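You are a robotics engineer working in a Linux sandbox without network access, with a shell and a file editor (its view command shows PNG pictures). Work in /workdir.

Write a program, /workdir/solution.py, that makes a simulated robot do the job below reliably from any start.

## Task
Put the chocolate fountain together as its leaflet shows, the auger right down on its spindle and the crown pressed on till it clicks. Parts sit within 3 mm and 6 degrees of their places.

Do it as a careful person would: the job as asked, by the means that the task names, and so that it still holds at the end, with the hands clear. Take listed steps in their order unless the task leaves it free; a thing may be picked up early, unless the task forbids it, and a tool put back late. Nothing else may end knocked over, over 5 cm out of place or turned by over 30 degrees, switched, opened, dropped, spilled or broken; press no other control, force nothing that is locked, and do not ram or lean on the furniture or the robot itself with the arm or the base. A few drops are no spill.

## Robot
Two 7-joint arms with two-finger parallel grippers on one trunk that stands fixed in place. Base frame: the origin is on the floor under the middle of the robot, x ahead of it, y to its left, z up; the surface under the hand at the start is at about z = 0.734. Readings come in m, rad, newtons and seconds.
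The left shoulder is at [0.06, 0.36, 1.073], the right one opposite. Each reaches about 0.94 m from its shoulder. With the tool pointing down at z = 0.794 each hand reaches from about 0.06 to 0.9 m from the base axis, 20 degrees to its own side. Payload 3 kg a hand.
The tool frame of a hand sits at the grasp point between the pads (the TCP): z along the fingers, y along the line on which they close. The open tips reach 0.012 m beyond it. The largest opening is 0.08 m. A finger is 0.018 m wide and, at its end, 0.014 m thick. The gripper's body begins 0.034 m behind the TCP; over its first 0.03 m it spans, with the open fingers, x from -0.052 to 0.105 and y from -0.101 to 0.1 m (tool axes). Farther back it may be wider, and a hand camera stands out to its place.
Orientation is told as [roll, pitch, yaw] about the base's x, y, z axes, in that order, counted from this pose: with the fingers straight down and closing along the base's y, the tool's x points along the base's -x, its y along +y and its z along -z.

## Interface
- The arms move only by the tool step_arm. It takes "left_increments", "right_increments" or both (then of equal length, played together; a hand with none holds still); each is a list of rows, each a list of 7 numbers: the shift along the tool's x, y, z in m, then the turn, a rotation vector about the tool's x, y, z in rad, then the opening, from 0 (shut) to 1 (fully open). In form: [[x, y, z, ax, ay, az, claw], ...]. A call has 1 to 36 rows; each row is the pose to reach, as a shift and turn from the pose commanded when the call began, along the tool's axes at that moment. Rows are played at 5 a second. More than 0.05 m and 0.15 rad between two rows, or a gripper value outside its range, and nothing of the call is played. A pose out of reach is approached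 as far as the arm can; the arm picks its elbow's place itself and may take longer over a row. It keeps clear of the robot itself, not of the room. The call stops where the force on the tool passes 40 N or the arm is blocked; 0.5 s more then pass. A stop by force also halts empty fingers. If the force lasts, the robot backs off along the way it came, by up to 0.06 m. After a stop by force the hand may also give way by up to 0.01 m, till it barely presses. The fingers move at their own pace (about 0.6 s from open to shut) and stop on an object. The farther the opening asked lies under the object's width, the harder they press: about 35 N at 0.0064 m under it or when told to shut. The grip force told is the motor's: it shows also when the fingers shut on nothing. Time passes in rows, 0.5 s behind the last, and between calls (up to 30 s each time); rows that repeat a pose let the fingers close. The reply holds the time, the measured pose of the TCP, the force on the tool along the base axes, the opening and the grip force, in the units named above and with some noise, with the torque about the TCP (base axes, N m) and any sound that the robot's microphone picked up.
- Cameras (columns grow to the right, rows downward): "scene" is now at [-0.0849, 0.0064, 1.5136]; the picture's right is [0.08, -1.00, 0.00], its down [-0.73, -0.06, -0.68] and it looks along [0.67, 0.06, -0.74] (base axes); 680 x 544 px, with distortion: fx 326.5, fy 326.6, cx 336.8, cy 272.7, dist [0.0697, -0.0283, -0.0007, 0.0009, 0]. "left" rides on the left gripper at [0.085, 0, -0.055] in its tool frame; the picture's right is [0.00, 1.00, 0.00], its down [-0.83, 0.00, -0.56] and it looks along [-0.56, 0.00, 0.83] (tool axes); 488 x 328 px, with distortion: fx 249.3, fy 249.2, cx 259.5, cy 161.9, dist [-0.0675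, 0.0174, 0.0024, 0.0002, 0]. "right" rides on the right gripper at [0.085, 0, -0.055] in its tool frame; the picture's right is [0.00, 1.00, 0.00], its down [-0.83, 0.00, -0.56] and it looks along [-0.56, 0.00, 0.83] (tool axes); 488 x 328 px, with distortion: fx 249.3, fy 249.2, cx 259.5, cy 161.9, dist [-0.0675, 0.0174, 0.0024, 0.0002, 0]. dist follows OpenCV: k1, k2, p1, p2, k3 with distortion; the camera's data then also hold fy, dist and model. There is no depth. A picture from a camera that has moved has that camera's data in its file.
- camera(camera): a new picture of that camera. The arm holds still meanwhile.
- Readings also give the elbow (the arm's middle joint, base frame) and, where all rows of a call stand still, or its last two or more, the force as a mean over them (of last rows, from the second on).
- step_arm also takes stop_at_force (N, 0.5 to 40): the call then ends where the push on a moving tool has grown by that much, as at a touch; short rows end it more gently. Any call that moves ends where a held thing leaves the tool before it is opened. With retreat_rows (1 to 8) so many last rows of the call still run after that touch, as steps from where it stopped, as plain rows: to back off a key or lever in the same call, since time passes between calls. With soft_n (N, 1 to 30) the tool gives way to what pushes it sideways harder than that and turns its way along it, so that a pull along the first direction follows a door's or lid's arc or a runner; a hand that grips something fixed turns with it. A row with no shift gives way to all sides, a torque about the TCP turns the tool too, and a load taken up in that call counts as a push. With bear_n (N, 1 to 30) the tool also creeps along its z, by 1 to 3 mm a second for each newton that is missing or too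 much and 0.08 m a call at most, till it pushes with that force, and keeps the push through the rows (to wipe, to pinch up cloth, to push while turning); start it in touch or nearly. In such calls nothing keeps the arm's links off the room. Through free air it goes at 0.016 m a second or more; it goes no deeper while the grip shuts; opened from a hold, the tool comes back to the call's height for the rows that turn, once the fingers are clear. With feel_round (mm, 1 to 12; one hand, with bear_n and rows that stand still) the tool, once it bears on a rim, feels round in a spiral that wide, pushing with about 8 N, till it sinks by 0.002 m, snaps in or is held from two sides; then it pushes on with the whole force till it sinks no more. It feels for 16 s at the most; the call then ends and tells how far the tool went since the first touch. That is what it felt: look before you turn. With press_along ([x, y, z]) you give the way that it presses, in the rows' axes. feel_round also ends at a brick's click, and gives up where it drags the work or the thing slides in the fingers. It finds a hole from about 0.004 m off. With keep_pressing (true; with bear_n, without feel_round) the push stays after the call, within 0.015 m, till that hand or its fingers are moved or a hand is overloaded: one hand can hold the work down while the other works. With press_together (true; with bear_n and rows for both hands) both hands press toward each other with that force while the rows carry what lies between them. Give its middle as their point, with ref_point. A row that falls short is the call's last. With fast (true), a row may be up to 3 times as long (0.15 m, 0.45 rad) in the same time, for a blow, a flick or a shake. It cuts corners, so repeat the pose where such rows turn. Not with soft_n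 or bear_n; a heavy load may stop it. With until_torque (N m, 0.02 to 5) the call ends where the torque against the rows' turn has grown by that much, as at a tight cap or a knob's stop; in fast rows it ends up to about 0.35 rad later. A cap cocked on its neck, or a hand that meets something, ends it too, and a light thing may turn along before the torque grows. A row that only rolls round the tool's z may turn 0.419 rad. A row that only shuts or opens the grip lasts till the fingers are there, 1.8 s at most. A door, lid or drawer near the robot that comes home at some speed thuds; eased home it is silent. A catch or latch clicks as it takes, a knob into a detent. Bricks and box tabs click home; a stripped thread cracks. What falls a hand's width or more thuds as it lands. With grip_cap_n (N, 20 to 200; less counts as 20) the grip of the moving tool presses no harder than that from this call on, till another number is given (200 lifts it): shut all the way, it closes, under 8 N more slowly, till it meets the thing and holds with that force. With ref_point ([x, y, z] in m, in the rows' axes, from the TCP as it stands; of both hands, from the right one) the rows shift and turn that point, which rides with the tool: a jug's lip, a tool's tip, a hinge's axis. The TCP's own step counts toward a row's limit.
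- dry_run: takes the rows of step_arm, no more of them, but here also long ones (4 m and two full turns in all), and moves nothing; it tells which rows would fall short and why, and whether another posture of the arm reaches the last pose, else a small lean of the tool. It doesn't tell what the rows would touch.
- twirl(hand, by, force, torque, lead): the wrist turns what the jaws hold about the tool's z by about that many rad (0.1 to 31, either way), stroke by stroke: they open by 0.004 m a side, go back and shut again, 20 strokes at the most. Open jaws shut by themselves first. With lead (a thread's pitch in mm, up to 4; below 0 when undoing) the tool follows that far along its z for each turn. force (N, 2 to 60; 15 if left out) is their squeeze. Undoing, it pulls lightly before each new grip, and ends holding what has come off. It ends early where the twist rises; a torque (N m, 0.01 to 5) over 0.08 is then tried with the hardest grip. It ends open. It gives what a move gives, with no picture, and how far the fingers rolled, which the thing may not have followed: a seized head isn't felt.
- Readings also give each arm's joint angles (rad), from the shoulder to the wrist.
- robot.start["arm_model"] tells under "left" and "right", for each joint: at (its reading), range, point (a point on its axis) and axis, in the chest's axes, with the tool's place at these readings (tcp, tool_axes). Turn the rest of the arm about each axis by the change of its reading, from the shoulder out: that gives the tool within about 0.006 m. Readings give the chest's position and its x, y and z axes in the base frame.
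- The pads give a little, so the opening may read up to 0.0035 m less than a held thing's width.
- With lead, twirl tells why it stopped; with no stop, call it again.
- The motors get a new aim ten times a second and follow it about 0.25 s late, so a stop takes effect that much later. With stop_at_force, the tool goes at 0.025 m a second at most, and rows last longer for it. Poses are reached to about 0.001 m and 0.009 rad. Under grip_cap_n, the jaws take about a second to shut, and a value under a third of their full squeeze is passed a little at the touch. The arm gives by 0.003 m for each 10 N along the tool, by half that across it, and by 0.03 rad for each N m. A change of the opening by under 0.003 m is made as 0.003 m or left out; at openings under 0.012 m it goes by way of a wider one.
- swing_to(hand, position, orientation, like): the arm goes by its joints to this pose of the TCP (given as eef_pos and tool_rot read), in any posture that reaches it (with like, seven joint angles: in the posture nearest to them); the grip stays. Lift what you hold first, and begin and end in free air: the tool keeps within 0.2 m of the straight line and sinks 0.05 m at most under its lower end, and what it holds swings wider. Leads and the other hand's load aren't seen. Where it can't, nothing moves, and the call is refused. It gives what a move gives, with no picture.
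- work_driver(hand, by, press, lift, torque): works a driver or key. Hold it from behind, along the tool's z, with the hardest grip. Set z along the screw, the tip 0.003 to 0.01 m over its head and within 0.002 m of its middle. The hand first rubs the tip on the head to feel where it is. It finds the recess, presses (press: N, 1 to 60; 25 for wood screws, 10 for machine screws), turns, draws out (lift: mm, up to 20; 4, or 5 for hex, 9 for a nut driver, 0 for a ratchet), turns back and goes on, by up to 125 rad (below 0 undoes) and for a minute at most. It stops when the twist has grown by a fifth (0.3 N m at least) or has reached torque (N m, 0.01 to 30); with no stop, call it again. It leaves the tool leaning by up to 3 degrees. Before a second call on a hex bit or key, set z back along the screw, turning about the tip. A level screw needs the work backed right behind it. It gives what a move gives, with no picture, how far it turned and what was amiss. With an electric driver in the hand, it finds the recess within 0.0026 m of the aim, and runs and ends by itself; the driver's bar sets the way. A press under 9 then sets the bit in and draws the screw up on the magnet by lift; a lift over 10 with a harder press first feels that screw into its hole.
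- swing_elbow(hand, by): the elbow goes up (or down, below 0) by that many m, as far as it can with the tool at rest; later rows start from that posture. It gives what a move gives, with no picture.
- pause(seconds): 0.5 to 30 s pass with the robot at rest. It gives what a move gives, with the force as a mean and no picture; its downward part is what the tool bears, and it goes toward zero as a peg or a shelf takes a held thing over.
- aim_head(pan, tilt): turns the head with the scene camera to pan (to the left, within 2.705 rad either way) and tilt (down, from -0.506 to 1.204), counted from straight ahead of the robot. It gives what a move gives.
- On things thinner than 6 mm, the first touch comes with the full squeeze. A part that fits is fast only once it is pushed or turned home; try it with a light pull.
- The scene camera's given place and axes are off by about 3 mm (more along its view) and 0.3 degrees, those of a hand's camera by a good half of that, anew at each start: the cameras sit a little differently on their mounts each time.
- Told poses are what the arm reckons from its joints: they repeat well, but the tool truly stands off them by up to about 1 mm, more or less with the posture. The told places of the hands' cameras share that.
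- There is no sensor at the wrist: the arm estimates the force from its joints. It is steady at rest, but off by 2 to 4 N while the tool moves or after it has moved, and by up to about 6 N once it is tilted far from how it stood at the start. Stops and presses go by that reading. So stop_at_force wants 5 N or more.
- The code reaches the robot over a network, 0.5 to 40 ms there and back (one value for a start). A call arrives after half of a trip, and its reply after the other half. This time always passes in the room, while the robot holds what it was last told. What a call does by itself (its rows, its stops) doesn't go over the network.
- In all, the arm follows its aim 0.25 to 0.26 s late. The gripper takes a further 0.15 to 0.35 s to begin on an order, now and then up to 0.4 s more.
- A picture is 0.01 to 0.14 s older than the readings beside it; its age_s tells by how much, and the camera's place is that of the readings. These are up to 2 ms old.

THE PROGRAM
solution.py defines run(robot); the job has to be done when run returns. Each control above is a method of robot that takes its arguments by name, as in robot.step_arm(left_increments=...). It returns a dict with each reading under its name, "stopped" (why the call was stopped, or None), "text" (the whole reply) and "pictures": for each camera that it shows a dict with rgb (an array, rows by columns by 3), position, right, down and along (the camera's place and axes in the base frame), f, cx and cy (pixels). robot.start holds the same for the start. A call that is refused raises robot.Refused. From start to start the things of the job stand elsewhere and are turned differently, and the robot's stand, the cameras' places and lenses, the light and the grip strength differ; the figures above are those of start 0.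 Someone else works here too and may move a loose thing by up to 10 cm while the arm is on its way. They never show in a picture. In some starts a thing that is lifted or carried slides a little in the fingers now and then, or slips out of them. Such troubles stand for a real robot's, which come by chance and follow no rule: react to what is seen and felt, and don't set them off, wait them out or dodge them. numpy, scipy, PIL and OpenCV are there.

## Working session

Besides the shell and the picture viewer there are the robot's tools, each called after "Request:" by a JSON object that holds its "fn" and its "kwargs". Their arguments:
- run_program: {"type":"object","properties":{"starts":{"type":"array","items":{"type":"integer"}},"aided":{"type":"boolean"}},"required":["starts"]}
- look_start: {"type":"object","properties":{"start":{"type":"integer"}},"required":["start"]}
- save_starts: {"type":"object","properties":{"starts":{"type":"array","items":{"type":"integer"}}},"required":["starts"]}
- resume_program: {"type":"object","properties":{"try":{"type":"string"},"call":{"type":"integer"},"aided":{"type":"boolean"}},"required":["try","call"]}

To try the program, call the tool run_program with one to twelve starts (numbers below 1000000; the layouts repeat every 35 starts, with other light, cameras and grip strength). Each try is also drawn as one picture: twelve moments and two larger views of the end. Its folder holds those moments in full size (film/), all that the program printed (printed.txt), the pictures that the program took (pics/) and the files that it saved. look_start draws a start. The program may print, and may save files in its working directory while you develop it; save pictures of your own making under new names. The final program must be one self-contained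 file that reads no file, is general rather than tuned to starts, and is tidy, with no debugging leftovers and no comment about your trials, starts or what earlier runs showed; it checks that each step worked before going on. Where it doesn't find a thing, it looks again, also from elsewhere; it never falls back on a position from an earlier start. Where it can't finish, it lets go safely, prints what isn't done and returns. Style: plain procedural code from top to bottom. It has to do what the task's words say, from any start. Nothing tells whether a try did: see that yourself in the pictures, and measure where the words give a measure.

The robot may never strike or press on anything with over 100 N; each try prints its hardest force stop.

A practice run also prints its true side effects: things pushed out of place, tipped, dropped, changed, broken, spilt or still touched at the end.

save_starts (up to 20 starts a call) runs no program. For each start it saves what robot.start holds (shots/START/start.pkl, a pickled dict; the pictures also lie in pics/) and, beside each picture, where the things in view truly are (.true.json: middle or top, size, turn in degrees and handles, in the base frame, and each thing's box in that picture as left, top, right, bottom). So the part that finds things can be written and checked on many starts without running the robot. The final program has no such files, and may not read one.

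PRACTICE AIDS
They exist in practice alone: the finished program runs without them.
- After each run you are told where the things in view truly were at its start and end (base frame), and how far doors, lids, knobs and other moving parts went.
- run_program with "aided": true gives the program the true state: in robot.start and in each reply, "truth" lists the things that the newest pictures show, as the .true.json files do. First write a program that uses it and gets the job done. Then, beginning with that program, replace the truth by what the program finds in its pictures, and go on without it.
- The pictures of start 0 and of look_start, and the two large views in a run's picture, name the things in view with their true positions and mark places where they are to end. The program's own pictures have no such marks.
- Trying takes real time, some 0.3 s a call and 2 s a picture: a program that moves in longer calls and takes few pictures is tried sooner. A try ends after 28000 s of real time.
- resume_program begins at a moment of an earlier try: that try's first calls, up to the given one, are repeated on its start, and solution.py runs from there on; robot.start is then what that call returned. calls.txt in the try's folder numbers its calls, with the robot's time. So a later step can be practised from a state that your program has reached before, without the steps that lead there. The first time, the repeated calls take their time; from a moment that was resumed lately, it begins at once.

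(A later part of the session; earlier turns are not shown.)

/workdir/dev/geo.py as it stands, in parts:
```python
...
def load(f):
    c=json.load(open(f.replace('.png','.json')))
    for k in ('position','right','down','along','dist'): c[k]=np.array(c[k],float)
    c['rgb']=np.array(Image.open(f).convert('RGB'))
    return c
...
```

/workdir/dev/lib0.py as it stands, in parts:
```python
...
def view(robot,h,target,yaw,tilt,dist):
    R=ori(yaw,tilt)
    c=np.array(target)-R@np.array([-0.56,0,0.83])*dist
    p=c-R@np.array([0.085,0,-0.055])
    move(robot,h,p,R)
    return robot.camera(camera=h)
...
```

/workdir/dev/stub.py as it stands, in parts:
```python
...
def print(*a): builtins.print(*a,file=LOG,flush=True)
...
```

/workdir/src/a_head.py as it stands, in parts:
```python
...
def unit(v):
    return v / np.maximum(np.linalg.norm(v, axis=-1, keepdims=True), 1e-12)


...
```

```bash
cd /workdir && cat dev/stub.py dev/geo.py dev/mont.py dev/tplan.py
```

```text
import pickle
TN={'base':'fountain base','stand':'auger stand','column':'fountain column','auger':'fountain auger','large tier':'large fountain tier','small tier':'small fountain tier','crown':'fountain crown','leaflet':'fountain leaflet'}
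REC=[]
import builtins
LOG=open('log.txt','w')
def print(*a): builtins.print(*a,file=LOG,flush=True)
def shot(robot,w,cam,tag,name=None):
    r=robot.camera(camera=cam)
    T={t['name']:t for t in (robot.start['truth'] if tag=='survey' else [])+r['truth']}
    if tag=='survey': w['things']['stand']=(at_height(T[TN['auger']]['centre'],w['table']),UP)
    for n,tn in TN.items():
        if tn in T and n in w['T'] and n!=name and np.linalg.norm(np.subtract(T[tn]['centre'],w['T'][n]['centre']))>0.006: print('  OTHER MOVED',n,tag,name,np.round(np.subtract(T[tn]['centre'],w['T'][n]['centre']),3))
    for n,tn in TN.items():
        if tn in T:
            t=T[tn]; w['T'][n]=t
            if n=='leaflet':
                a=np.radians(t['yaw']+90); b=np.array([np.cos(a),np.sin(a),0]); w['leaflet']=(np.array(t['centre'])-b*0.0965,b)
            else: w['things'][n]=(np.array(t['centre'])-UP*t['size'][2]/2,UP)
    REC.append(dict(tag=tag,name=name,cam=cam,pic=r['pictures'][cam],reading={k:v for k,v in w['reading'].items() if k not in('pictures','truth')},T=dict(w['T']),fresh=[n for n in TN if TN[n] in T],placed=list(w['placed'])))
    return w['T'].get(name)
def holds(w,hand,name): return abs(w['reading'][hand+'_finger_gap']-FITS[name]['width']*MM)<0.005
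def lowest(w,hand,name,foot):
    p,R=tool_pose(w,hand); pts=p+hand_points(0.08,3)@R.T
    full=foot[2]-w['table']-FITS[name]['seat']*MM
    for d in np.arange(0,full,MM):
        if min(distance_to(n,w['things'][n],pts-d*UP).min() for n in ('column','auger'))<2*MM: return d,full
    return full+2*MM,full
def do(robot,w,name):
    F=FITS[name]
    for attempt in range(5):
        goal=w['things']['base'][0]+F['seat']*MM*UP
        plan=plan_grip(w,name,goal)
        if plan is None: print('NOPLAN',name); return False
        h=plan['hand']; print(name,h,'lean',round(np.degrees(plan['lean'])),'cost %.2f'%plan['cost'],np.round(plan['joints'],2),'t',w['reading']['time'])
        park(robot,w,HANDS[1-HANDS.index(h)]); rise(robot,w,h)
        f0=w['things'][name][0]; gh=grip_height(name,plan['lean'])
        p=f0+gh*UP-PAD*plan['take'][:,2]
        if not swing(robot,w,h,at_height(p,w['table']+TRAVEL_HEIGHT),plan['take'],plan['joints']): print('  swing short',w['reading']['stopped'])
        shot(robot,w,h,'high',name)
        if np.linalg.norm(w['things'][name][0]-f0)>0.004: print('  MOVED (high)',w['things'][name][0]-f0); continue
        if not move_to(robot,w,h,p+0.06*UP): print('  short',w['reading']['text'][-300:])
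        shot(robot,w,h,'near',name)
        if np.linalg.norm(w['things'][name][0]-f0)>0.004: print('  MOVED (near)',w['things'][name][0]-f0); continue
        w['opening'][h]=open_gap(name)/FULL_GAP
        if not feel_along(robot,w,h,p-tool_pose(w,h)[0],step=5*MM,force=8): print('  TOUCH on approach',tool_pose(w,h)[0]-p)
        shot(robot,w,h,'at',name)
        if np.linalg.norm(w['things'][name][0]-f0)>0.004: print('  MOVED (at)',w['things'][name][0]-f0); continue
        set_gap(robot,w,h,0)
        shot(robot,w,h,'grip',name)
        p,R=tool_pose(w,h); rel=(w['things'][name][0]-p)@R; t0=w['reading']['time']
        zc=w['table']+(0.100 if name=='column' else 0.220 if name=='auger' else 0.246)
        phase='carry'; ok=carry(robot,w,h,name,(rel,UP@R),at_height(goal,zc),plan['put'])
        if holds(w,h,name):
            if not ok: print('  short',w['reading']['text'][-300:])
            shot(robot,w,h,'over',name)
            goal=w['things']['base'][0]+F['seat']*MM*UP
            phase='hover'; ok=move_to(robot,w,h,tool_pose(w,h)[0]+at_height(goal,w['table']+F['hover']*MM)-w['things'][name][0],step=0.01)
        if not holds(w,h,name):
            q=tool_pose(w,h)[0]; dt=w['reading']['time']-t0
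            set_gap(robot,w,h,0.08); rise(robot,w,h); shot(robot,w,h,'lost',name); park(robot,w,h); t=shot(robot,w,'scene','lost',name)
            print('  LOST',name,phase,'rose',np.round((q-p)*1000),'dt %.1f'%dt,'now',np.round((np.array(t['centre'])-f0)*1000),'tilt',t['tilt'],'from base',np.round((np.array(t['centre'])-w['things']['base'][0])*1000),'hand',np.round(np.linalg.norm((q-goal)[:2])*1000),w['heard'])
            if t['tilt']>5: return False
            continue
        t=shot(robot,w,h,'hover',name)
        p,R=tool_pose(w,h); slid=(w['things'][name][0]-p)-R@rel
        if np.linalg.norm(slid)>0.002 or t['tilt']>1: print('  SLID',name,np.round(slid*1000,1),'tilt',t['tilt'])
        tgt=w['things']['base' if name=='column' else 'column'][0]
        move_to(robot,w,h,p+(tgt-w['things'][name][0])*[1,1,0])
        foot=at_height(tgt,w['things'][name][0][2]); off=tool_pose(w,h)[0][2]-foot[2]
        def height(): return (tool_pose(w,h)[0][2]-off-w['table'])/MM
        end=F['seat']-3
        if 'tier' in name:
            d,full=lowest(w,h,name,foot); print('  model allows down to',round(height()-d/MM),'seat',F['seat'])
        for k in range(7):
            free=True
            for zt,st in ((F['entry']+4,5),(F['entry']-5,2),(F['seat']+(13 if name=='auger' else 4),5),(end,2)):
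                if free and height()>zt+0.5: free=feel_along(robot,w,h,-(height()-zt)*MM*UP,step=st*MM)
            print('  down to %.1f'%height(),'seat',F['seat'],w['reading'][h+'_force'],free,holds(w,h,name))
            if abs(height()-F['entry'])>3 or not holds(w,h,name): break
            shot(robot,w,h,'stuck',name)
            e=[np.array([np.cos(j*2.1+(j>2)),np.sin(j*2.1+(j>2)),0])*MM*(j>=0) for j in (k-1,k)]
            move_to(robot,w,h,tool_pose(w,h)[0]+3*MM*UP+e[1]-e[0])
        shot(robot,w,h,'down',name)
        if name=='auger':
            for k,sg in enumerate((1,1,-1,-1,-1,-1,1,1)):
                if height()<F['seat']+2: break
                p,R=tool_pose(w,h)
                play(robot,w,h,np.zeros((8,3)),np.outer(np.arange(1,9)/8,UP*0.3*sg),bear_n=4,press_along=(-UP@R).tolist(),ref_point=[0,0,PAD])
                print('   turn',k,'%.1f'%height(),w['reading'][h+'_force'],w['reading']['stopped'])
        if name=='crown':
            for f in (15,30):
                p,R=tool_pose(w,h)
                if 'snap' not in w['heard']: play(robot,w,h,np.zeros((6,3)),bear_n=f,press_along=(-UP@R).tolist())
                print('   press',f,'%.1f'%height(),w['reading'][h+'_force'],w['heard'])
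        set_gap(robot,w,h,open_gap(name))
        w['opening'][h]=1.
        move_to(robot,w,h,tool_pose(w,h)[0]+0.05*UP)
        w['placed'].append(name)
        t=shot(robot,w,h,'check',name)
        err=(w['things'][name][0]-w['things']['base'][0])/MM-F['seat']*UP
        print('  RESULT',name,np.round(err),t['tilt'],w['heard']); w['heard']=''
        rise(robot,w,h); shot(robot,w,h,'checkhigh',name)
        return np.abs(err).max()<3
def run(robot):
    s=robot.start
    w=dict(reading=s,heard='',opening=dict(left=1.,right=1.),arms=s['arm_model'],chest=np.array(s['chest position']),things={},T={},leaflet=None,placed=[])
    w['table']=[t for t in s['truth'] if t['name']=='fountain base'][0]['foot_top_z'][0]
    try:
        for h in HANDS: park(robot,w,h)
        shot(robot,w,'scene','survey')
        for h in HANDS: shot(robot,w,h,'park')
        if w['leaflet'] is None: print('no leaflet')
        for name in ORDER:
            if not do(robot,w,name): print('FAILED',name); break
        for h in HANDS: park(robot,w,h)
        shot(robot,w,'scene','end')
    finally:
        pickle.dump(REC,open('rec.pkl','wb'))
import numpy as np, cv2, json
from PIL import Image
def load(f):
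    c=json.load(open(f.replace('.png','.json')))
    for k in ('position','right','down','along','dist'): c[k]=np.array(c[k],float)
    c['rgb']=np.array(Image.open(f).convert('RGB'))
    return c
def project(c,P):
    P=np.asarray(P,float)
    d=P-c['position']
    z=d@c['along']; x=d@c['right']/z; y=d@c['down']/z
    k1,k2,p1,p2,k3=c['dist']; r=x*x+y*y
    g=1+r*(k1+r*(k2+r*k3))
    return np.stack([c['f']*(x*g+2*p1*x*y+p2*(r+2*x*x))+c['cx'],c['fy']*(y*g+p1*(r+2*y*y)+2*p2*x*y)+c['cy']],-1)
def rect(c,foot,w,z0,z1,s=5,grid=10):
    foot=np.array(foot)
    d=foot-c['position']; d[2]=0; d/=np.linalg.norm(d); e=np.array([d[1],-d[0],0])
    u=np.arange(-w*s,w*s+1)/s/1000; v=np.arange(z1*s,z0*s-1,-1)/s/1000
    P=foot+u[None,:,None]*e+v[:,None,None]*np.array([0,0,1.])
    q=project(c,P).astype(np.float32)
    im=cv2.remap(c['rgb'],q[...,0],q[...,1],cv2.INTER_CUBIC)
    o=im.copy()
    for x in range(-w//grid*grid,w+1,grid):
        cv2.line(o,((x+w)*s,0),((x+w)*s,im.shape[0]),(0,255,0),1)
    for z in range(z0//grid*grid,z1+1,grid):
        cv2.line(o,(0,(z1-z)*s),(im.shape[1],(z1-z)*s),(0,255,0),1)
    im=cv2.addWeighted(im,.75,o,.25,0)
    for z in range(z0//grid*grid,z1+1,grid): cv2.putText(im,str(z),(0,(z1-z)*s),0,.4,(255,255,0))
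    for x in range(-w//grid*grid,w+1,grid): cv2.putText(im,str(x),((x+w)*s,10),0,.4,(255,255,0))
    return im
def hcat(ims):
    h=max(i.shape[0] for i in ims)
    return np.hstack([np.pad(i,((0,h-i.shape[0]),(0,4),(0,0))) for i in ims])
def vcat(ims):
    h=max(i.shape[1] for i in ims)
    return np.vstack([np.pad(i,((0,4),(0,h-i.shape[1]),(0,0))) for i in ims])
import sys
from PIL import Image, ImageDraw
def mont(files,out,cols,scale,rot=True,crop=None):
    ims=[]
    for f in files:
        im=Image.open(f).convert('RGB')
        if rot and 'scene' not in f: im=im.rotate(180)
        if crop: im=im.crop(crop)
        im=im.resize((int(im.width*scale),int(im.height*scale)),Image.LANCZOS)
        ImageDraw.Draw(im).text((3,3),f.split('/')[-1],fill=(255,255,0))
        ims.append(im)
    w=max(i.width for i in ims);h=max(i.height for i in ims)
    M=Image.new('RGB',(w*cols,h*((len(ims)+cols-1)//cols)))
    for k,im in enumerate(ims): M.paste(im,(k%cols*w,k//cols*h))
    M.save(out)
if __name__=='__main__':
    mont(sys.argv[4:],sys.argv[1],int(sys.argv[2]),float(sys.argv[3]))
import sys,time,json,pickle; sys.path.insert(0,'.')
from solution import *
for s in range(35):
    st=pickle.load(open(f'shots/{s}/start.pkl','rb'))
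    T={}
    for c in ['scene','left','right']:
        for t in json.load(open(f'shots/{s}/pics/000_{c}.true.json'))['things']: T.setdefault(t['name'],t)
    w=dict(reading=st,arms=st['arm_model'],chest=np.array(st['chest position']),things={},leaflet=None,table=T['fountain base']['foot_top_z'][0])
    for n,tn in TN.items():
        if tn in T:
            t=T[tn]
            if n=='leaflet':
                a=np.radians(t['yaw']+90); b=np.array([np.cos(a),np.sin(a),0]); w['leaflet']=(np.array(t['centre'])-b*0.0965,b)
            else: w['things'][n]=(np.array(t['centre'])-UP*t['size'][2]/2,UP)
    o=f'{s:2d} '; t0=time.time()
    for n in ORDER:
        g=w['things']['base'][0]+FITS[n]['seat']*MM*UP
        p=plan_grip(w,n,g)
        o+=f"{n[:5]}:"+(f"{p['hand'][0]}{np.degrees(p['lean']):4.0f} c{p['cost']:.1f} q5{p['joints'][4]:+.1f} | " if p else 'NONE | ')
        w['things'][n]=(g,UP)
    print(o,'%.1f'%(time.time()-t0),flush=True)
```

```bash
cd /workdir && cat > dev/show.py <<'EOF'
import sys,pickle,numpy as np
from PIL import Image, ImageDraw
def show(items,out,cols,scale=1):
    ims=[]
    for rgb,label,rot in items:
        im=Image.fromarray(np.ascontiguousarray(rgb))
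        if rot: im=im.rotate(180)
        im=im.resize((int(im.width*scale),int(im.height*scale)),Image.LANCZOS)
        ImageDraw.Draw(im).text((3,3),label,fill=(255,255,0))
        ims.append(im)
    w=max(i.width for i in ims);h=max(i.height for i in ims)
    M=Image.new('RGB',(w*cols,h*((len(ims)+cols-1)//cols)))
    for k,im in enumerate(ims): M.paste(im,(k%cols*w,k//cols*h))
    M.save(out)
if __name__=='__main__':
    R=pickle.load(open(f'runs/{sys.argv[1]}/rec.pkl','rb'))
    tags=sys.argv[2].split(',')
    show([(r['pic']['rgb'],f"{i} {r['tag']} {r['name']} {r['cam']}",r['cam']!='scene') for i,r in enumerate(R) if r['tag'] in tags],'/tmp/a.png',int(sys.argv[3]),float(sys.argv[4]))
EOF
python3 dev/show.py 009_start3 high,near,at,hover 4 1; python3 - <<'EOF'
import pickle
R=pickle.load(open('/workdir/runs/009_start3/rec.pkl','rb'))
print({k:v for k,v in R[5]['pic'].items() if k!='rgb'})
print(R[5]['T'])
print(R[5]['reading'])
EOF
```

```text
{'position': array([0.9496, 0.1137, 0.9311]), 'right': array([-0.2578, -0.9662,  0.0012]), 'down': array([-0.9604,  0.2564,  0.1094]), 'along': array([-0.1061,  0.0271, -0.994 ]), 'f': 249.3, 'cx': 259.5, 'cy': 161.9, 'fy': 249.2, 'dist': array([-0.0675,  0.0174,  0.0024,  0.0002,  0.    ]), 'model': 'radial', 'age_s': 0.027}
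{'base': {'name': 'fountain base', 'centre': [0.721, 0.205, 0.77], 'size': [0.172, 0.172, 0.098], 'yaw': -138.0, 'tilt': 0, 'foot_top_z': [0.721, 0.819]}, 'stand': {'name': 'auger stand', 'centre': [0.561, 0.041, 0.743], 'size': [0.064, 0.064, 0.045], 'yaw': -145.0, 'tilt': 0, 'foot_top_z': [0.721, 0.766]}, 'column': {'name': 'fountain column', 'centre': [0.903, 0.126, 0.791], 'size': [0.044, 0.044, 0.14], 'yaw': 17.0, 'tilt': 0, 'foot_top_z': [0.721, 0.861]}, 'auger': {'name': 'fountain auger', 'centre': [0.561, 0.041, 0.814], 'size': [0.024, 0.024, 0.17], 'yaw': -145.0, 'tilt': 0, 'foot_top_z': [0.729, 0.899]}, 'large tier': {'name': 'large fountain tier', 'centre': [0.872, 0.33, 0.74], 'size': [0.123, 0.123, 0.038], 'yaw': 72.0, 'tilt': 0, 'foot_top_z': [0.721, 0.759]}, 'small tier': {'name': 'small fountain tier', 'centre': [0.671, -0.062, 0.738], 'size': [0.091, 0.091, 0.034], 'yaw': 110.0, 'tilt': 0, 'foot_top_z': [0.721, 0.755]}, 'crown': {'name': 'fountain crown', 'centre': [0.46, 0.019, 0.732], 'size': [0.056, 0.056, 0.022], 'yaw': 41.0, 'tilt': 0, 'foot_top_z': [0.721, 0.743]}, 'leaflet': {'name': 'fountain leaflet', 'centre': [0.981, -0.025, 0.854], 'size': [0.42, 0.193, 0.265], 'yaw': -128.0, 'tilt': 0, 'foot_top_z': [0.721, 0.986]}}
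{'stopped': None, 'text': "time: 15.0\nleft_eef_pos: [0.9014, 0.1265, 0.8432]\nleft_tool_rot: [0.0, 0.489, 2.88]\nleft_force: [1.4, 0.1, -1.8]\nleft_wrist_torque: [0.17, 0.17, -0.03]\nleft_finger_gap: 0.058\nleft_grip_force: 0.0\nleft_joint angles: [0.251, 1.215, 0.035, 0.881, -0.056, 0.559, -3.108]\nleft_elbow: [0.374, 0.2761, 1.1059]\nright_eef_pos: [0.3598, -0.4002, 1.1501]\nright_tool_rot: [-0.004, 0.0, 0.0]\nright_force: [-1.5, 1.0, -1.5]\nright_wrist_torque: [-0.16, -0.41, 0.07]\nright_finger_gap: 0.0799\nright_grip_force: 0.0\nright_joint angles: [-0.124, -0.834, -0.005, 2.588, -0.007, 1.384, -0.126]\nright_elbow: [-0.1169, -0.3378, 1.3469]\nleft joints allow a turn about the tool's z of: [0.698, -5.411]\nchest position: [-0.0002, -0.0001, 1.0728]\nchest axes: [[1.0, 0.0, 0.0], [0.0, 1.0, 0.0], [0.0, 0.0, 1.0]]\nhead pan, tilt: [0.157, 0.88]", 'time': 15.0, 'left_eef_pos': [0.9014, 0.1265, 0.8432], 'left_tool_rot': [0.0, 0.489, 2.88], 'left_force': [1.4, 0.1, -1.8], 'left_wrist_torque': [0.17, 0.17, -0.03], 'left_finger_gap': 0.058, 'left_grip_force': 0.0, 'left_joint angles': [0.251, 1.215, 0.035, 0.881, -0.056, 0.559, -3.108], 'left_elbow': [0.374, 0.2761, 1.1059], 'right_eef_pos': [0.3598, -0.4002, 1.1501], 'right_tool_rot': [-0.004, 0.0, 0.0], 'right_force': [-1.5, 1.0, -1.5], 'right_wrist_torque': [-0.16, -0.41, 0.07], 'right_finger_gap': 0.0799, 'right_grip_force': 0.0, 'right_joint angles': [-0.124, -0.834, -0.005, 2.588, -0.007, 1.384, -0.126], 'right_elbow': [-0.1169, -0.3378, 1.3469], "left joints allow a turn about the tool's z of": [0.698, -5.411], 'chest position': [-0.0002, -0.0001, 1.0728], 'chest axes': [[1.0, 0.0, 0.0], [0.0, 1.0, 0.0], [0.0, 0.0, 1.0]], 'head pan, tilt': [0.157, 0.88]}
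```

View /tmp/a.png

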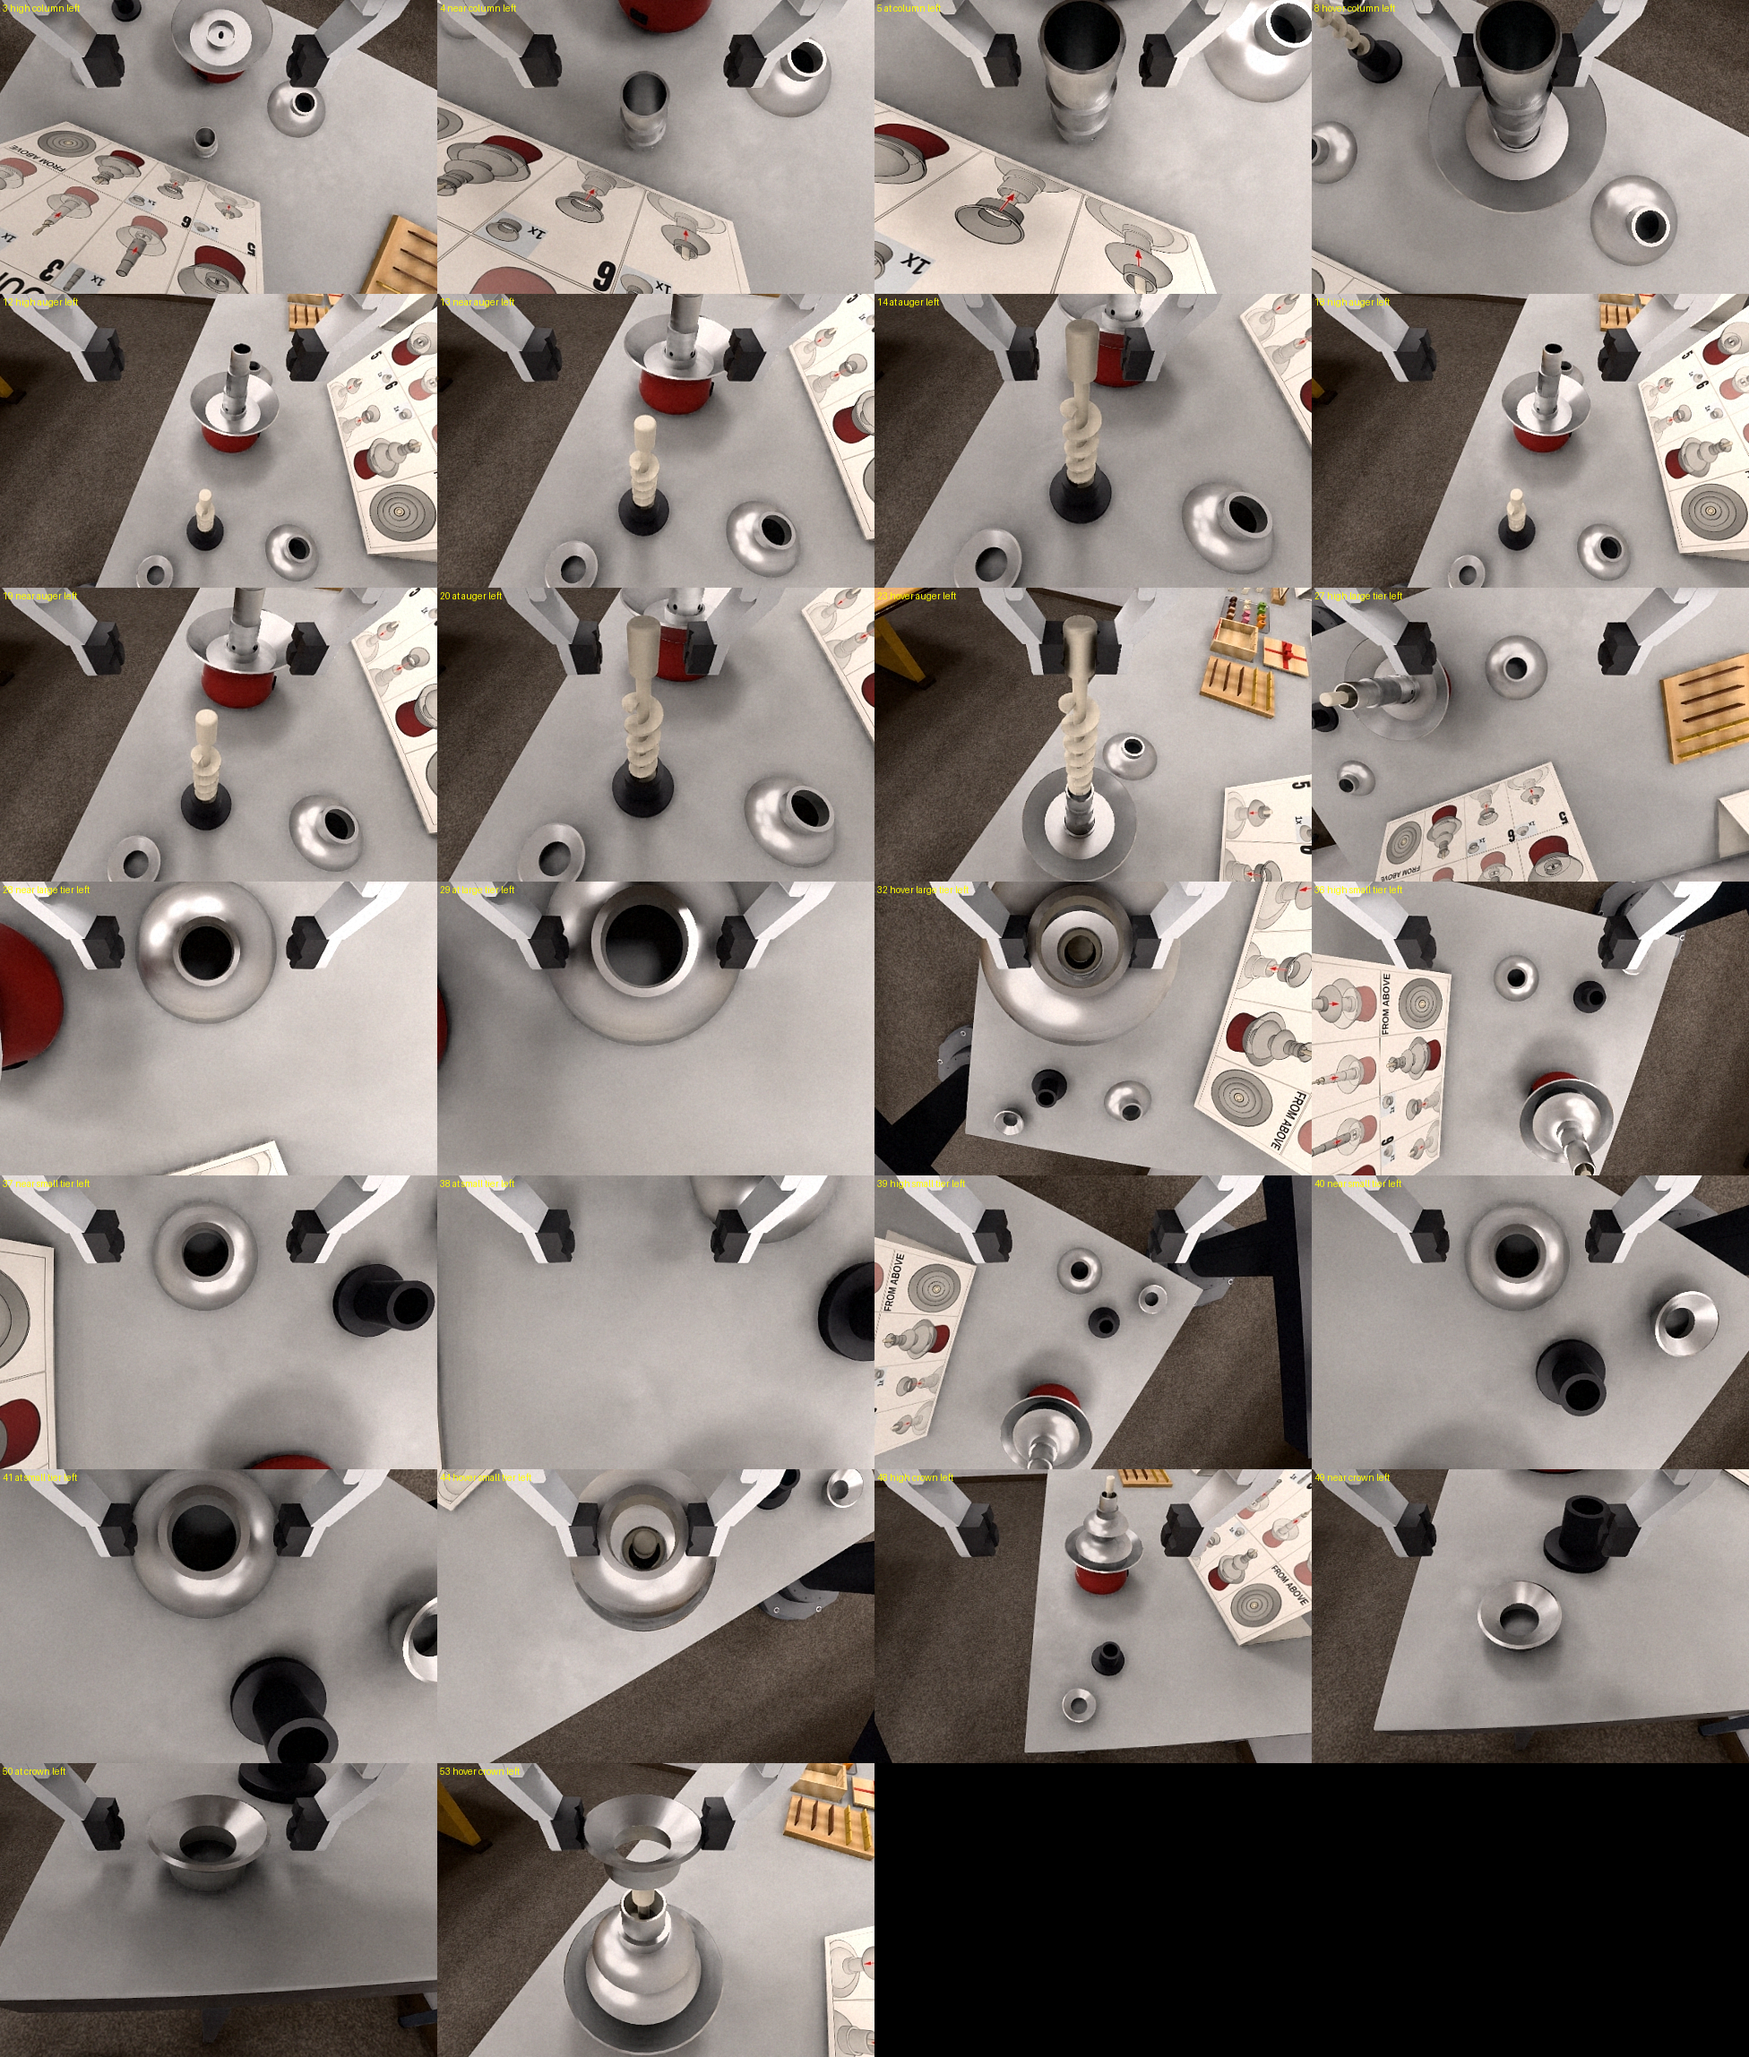

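```bash
cd /workdir && python3 - <<'EOF'
import sys; sys.path.insert(0,'dev')
from show import *
items=[]
for s in (4,7,12):
    R=pickle.load(open(f'runs/009_start{s}/rec.pkl','rb'))
    items+=[(r['pic']['rgb'],f"{s} {i} {r['tag']} {r['name']} {r['cam']}",r['cam']!='scene') for i,r in enumerate(R) if r['tag'] in ('survey','park')]
show(items,'/tmp/a.png',3,1)
EOF
```

```text
(no output)
```

View /tmp/a.png

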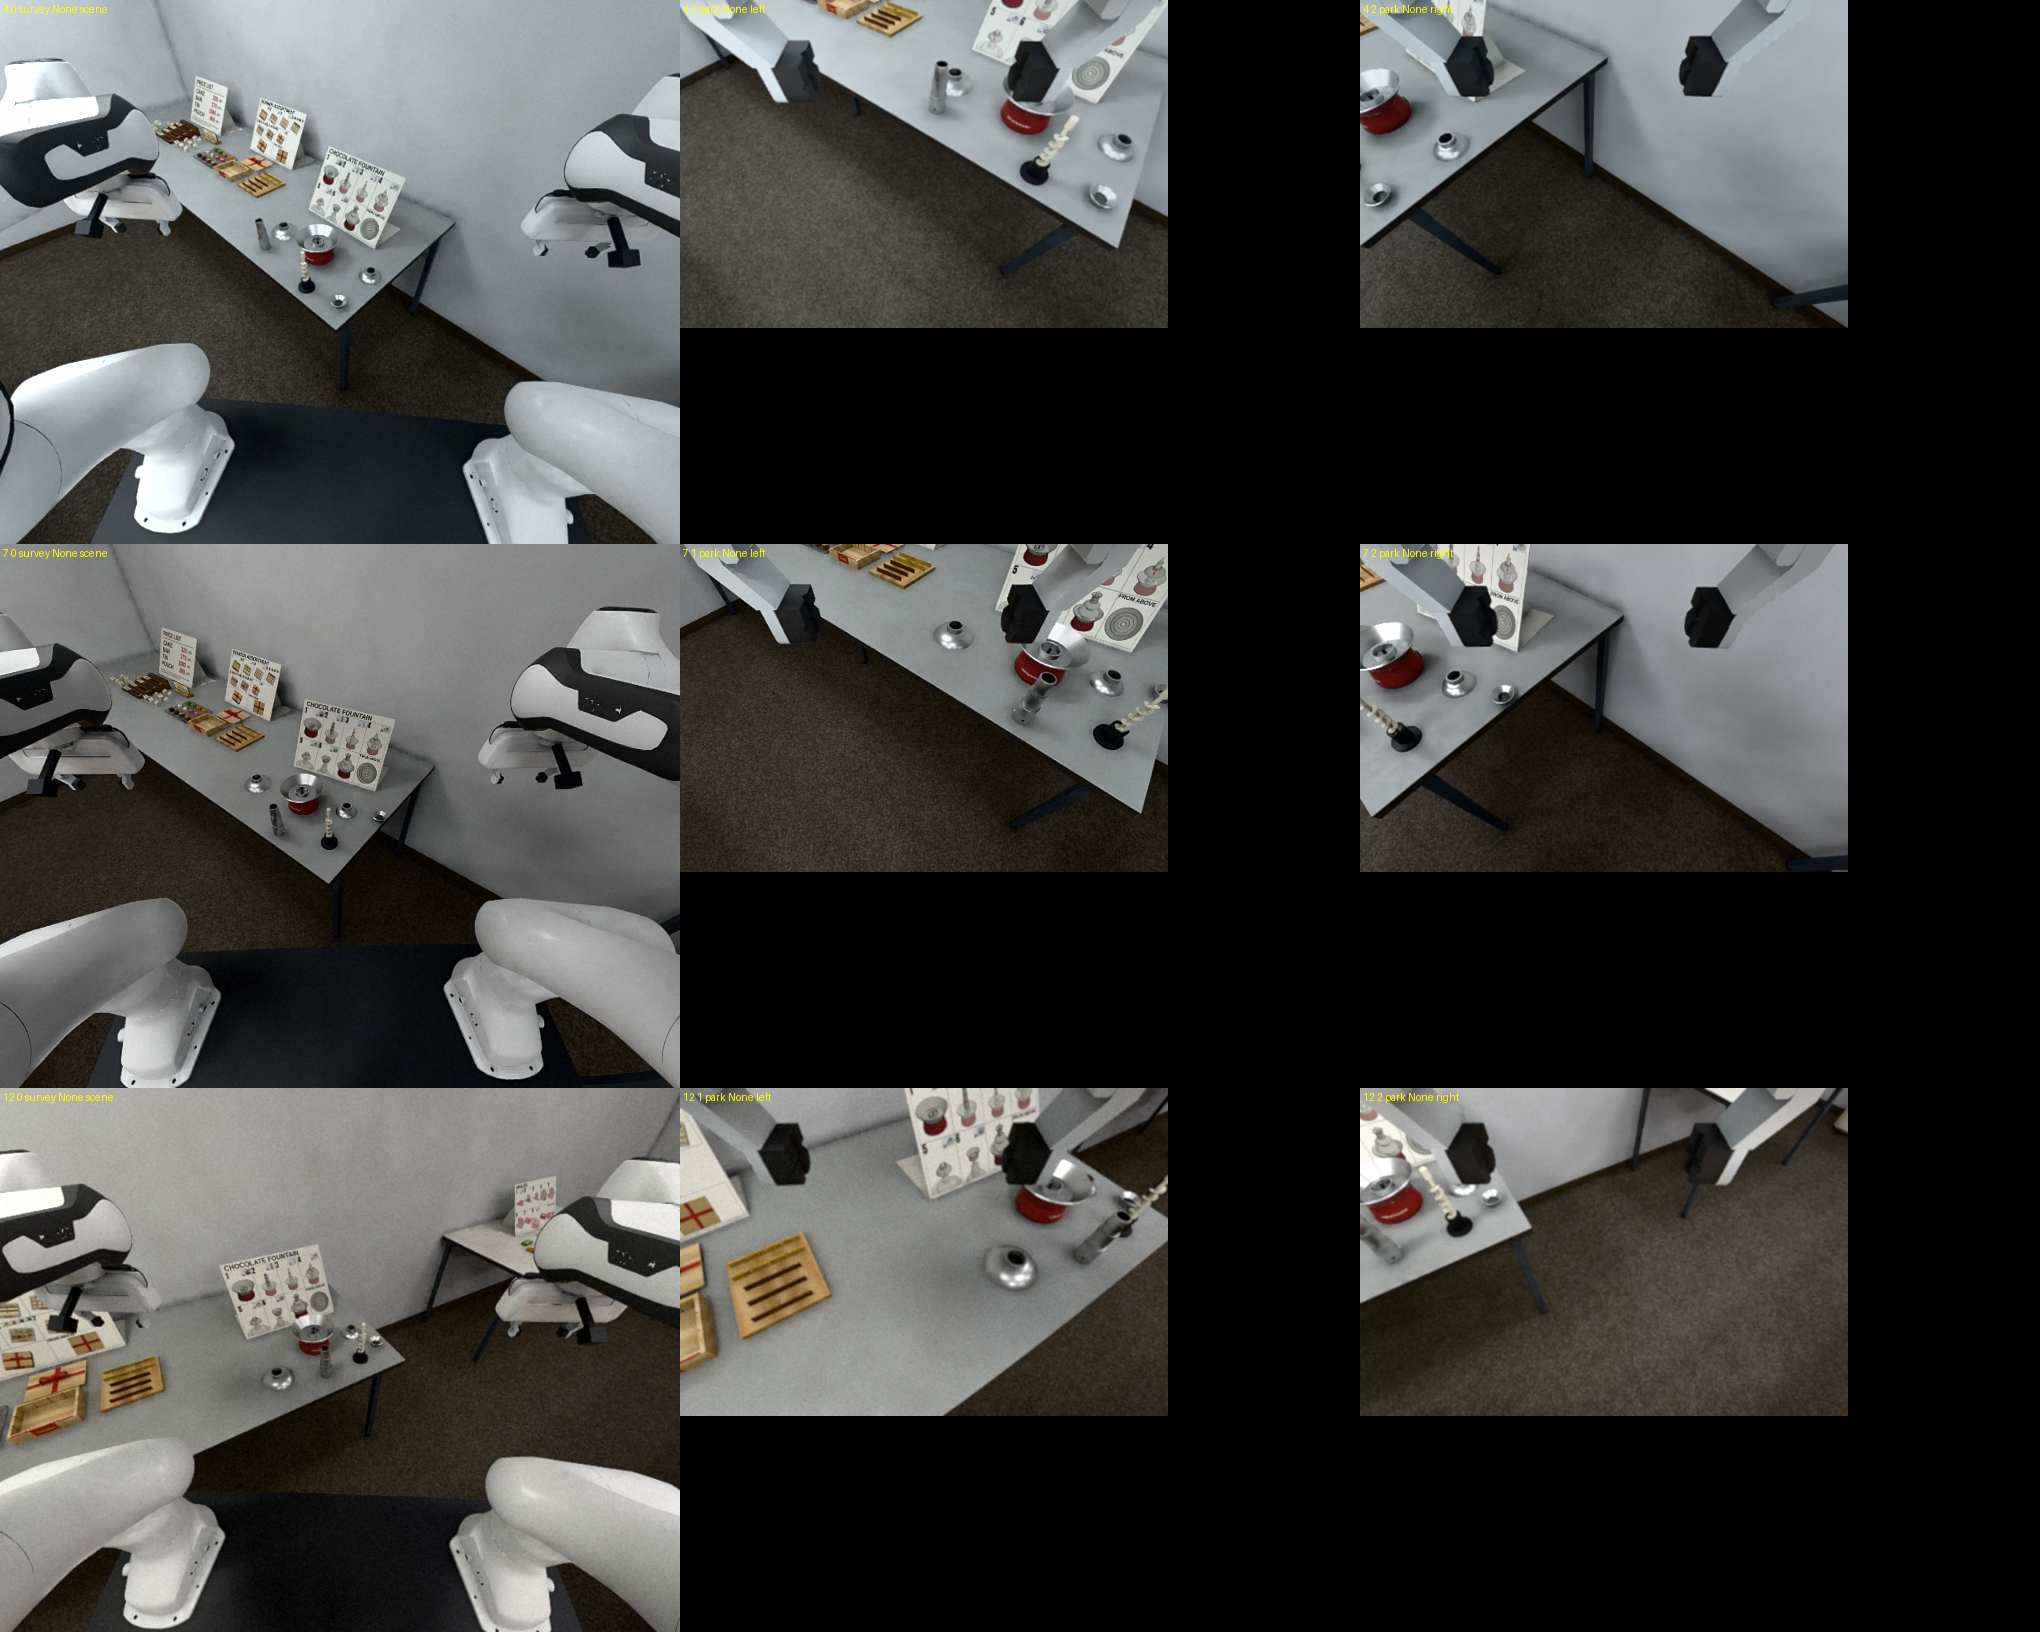

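```bash
cd /workdir && cat dev/m5.py; cat > src/c_see.py <<'EOF'

# ---------------------------------------------------------------- pictures and outlines

def make_view(picture):
    """An undistorted, enlarged picture with its camera and its field of edges.

    The field holds twice the angle of each edge's normal as a vector, whose length is near 1
    on the crest of any clear edge, however bright or dull the picture is.
    """
    lens = np.array([[picture["f"], 0, picture["cx"]], [0, picture["fy"], picture["cy"]],
                     [0, 0, 1]])
    zoomed = np.diag([ZOOM, ZOOM, 1]) @ lens
    size = tuple(ZOOM * n for n in picture["rgb"].shape[1::-1])
    maps = cv2.initUndistortRectifyMap(lens, np.array(picture["dist"]), None, zoomed, size,
                                       cv2.CV_32FC1)
    rgb = cv2.remap(picture["rgb"].astype(np.float32), *maps, cv2.INTER_CUBIC,
                    borderMode=cv2.BORDER_REPLICATE)
    rgb = np.maximum(cv2.GaussianBlur(rgb, (0, 0), 0.6 * ZOOM), 0)
    tone = np.sqrt(rgb + 10)
    across, down = cv2.Scharr(tone, -1, 1, 0) / 32, cv2.Scharr(tone, -1, 0, 1) / 32
    power = (across ** 2 + down ** 2).sum(2)
    crest = cv2.GaussianBlur(cv2.dilate(power, np.ones((7, 7), np.uint8)), (0, 0), 1.0)
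    edges = np.dstack([(across ** 2 - down ** 2).sum(2), (2 * across * down).sum(2)])
    edges /= (crest + 12 * np.percentile(power, 35))[..., None]
    axes = np.array([picture[key] for key in ("right", "down", "along")])
    return dict(rgb=rgb, edges=edges.astype(np.float32), eye=np.array(picture["position"]),
                matrix=zoomed @ axes, free=np.ones(size[::-1], np.float32))


def project(view, points):
    seen = (points - view["eye"]) @ view["matrix"].T
    return seen[..., :2] / np.maximum(seen[..., 2:], 1e-6)


def sample(image, pixels):
    """The image's values at pixels given as (rows of) points; 0 outside it."""
    rows = np.clip(pixels, -9, 9999).astype(np.float32).reshape(-1, *pixels.shape[-2:])
    values = cv2.remap(image, rows, None, cv2.INTER_LINEAR)
    return values.reshape(pixels.shape[:-1] + image.shape[2:])


def agreement(view, points, tangents, field="edges"):
    """For each point of an outline: 1 on a clear edge along it, 0 on none, -1 on one across."""
    pixels = project(view, points)
    u, v = np.moveaxis(unit(project(view, points + 1e-4 * tangents) - pixels), -1, 0)
    edges = sample(view[field], pixels)
    return edges[..., 0] * (v * v - u * u) - edges[..., 1] * 2 * u * v
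EOF
cat > dev/load.py <<'EOF'
import sys,pickle,json,glob,time
sys.path.insert(0,'/workdir/dev')
from show import show
ZOOM=2
for f in sorted(glob.glob('/workdir/src/*.py')): exec(compile(open(f).read(),f,'exec'))
def start(s): return pickle.load(open(f'/workdir/shots/{s}/start.pkl','rb'))
def rec(n): return pickle.load(open(f'/workdir/runs/{n}/rec.pkl','rb'))
EOF
cat > dev/p1.py <<'EOF'
from load import *
items=[]
for s,h in ((0,'left'),(3,'right'),(7,'left'),(12,'right')):
    st=start(s); v=make_view(st['pictures'][h])
    e=np.linalg.norm(v['edges'],axis=2)
    items+=[(np.clip(v['rgb'][400:656,150:880]**.5*16,0,255).astype(np.uint8),'',1),((np.clip(e[400:656,150:880],0,1)*255).astype(np.uint8)[...,None].repeat(3,2),'',1)]
show(items,'/tmp/a.png',2,1.3)
EOF
python3 dev/p1.py
```

```text
from geo import *
import pickle
from scipy.spatial.transform import Rotation as Rot
ims=[]
for s,h in ((0,'left'),(5,'left'),(9,'right'),(15,'right')):
    st=pickle.load(open(f'shots/{s}/start.pkl','rb')); c=st['pictures'][h]
    p=np.array(st[h+'_eef_pos']); R=Rot.from_euler('xyz',st[h+'_tool_rot']).as_matrix()@np.diag([-1.,1,-1])
    print(s,h,np.round((c['position']-p)@R*1000,1),np.round(c['along']@R,3),c['f'],c['cx'],c['cy'],c['dist'],c['rgb'].shape)
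    row=[]
    for sg in (-1,1):
        u,v=project(c,p+R@np.array([0,sg*0.05,0.0])); u0,v0=int(u)-45,int(v)-45
        im=cv2.resize(c['rgb'][v0:v0+90,u0:u0+90],None,fx=4,fy=4,interpolation=cv2.INTER_CUBIC)
        im=(255*(im/255)**0.6).astype(np.uint8)
        for x in(-9,9):
            for y in (40,49,54):
                for z in (-5,13):
                    q=(project(c,p+R@np.array([x,sg*y,z])/1000)-[u0,v0]+.5)*4-.5
                    cv2.circle(im,(int(q[0]),int(q[1])),2,(255,0,0) if x>0 else (0,255,0),-1)
        row.append(im)
    ims.append(hcat(row))
Image.fromarray(vcat([hcat(ims[:2]),hcat(ims[2:])])).save('pics/a.png')
for s in range(35):
    st=pickle.load(open(f'shots/{s}/start.pkl','rb'))
    print([(round(c['f']),c['rgb'].shape[1],c.get('model','')[:1]) for c in st['pictures'].values()][:2],end=' ')
```

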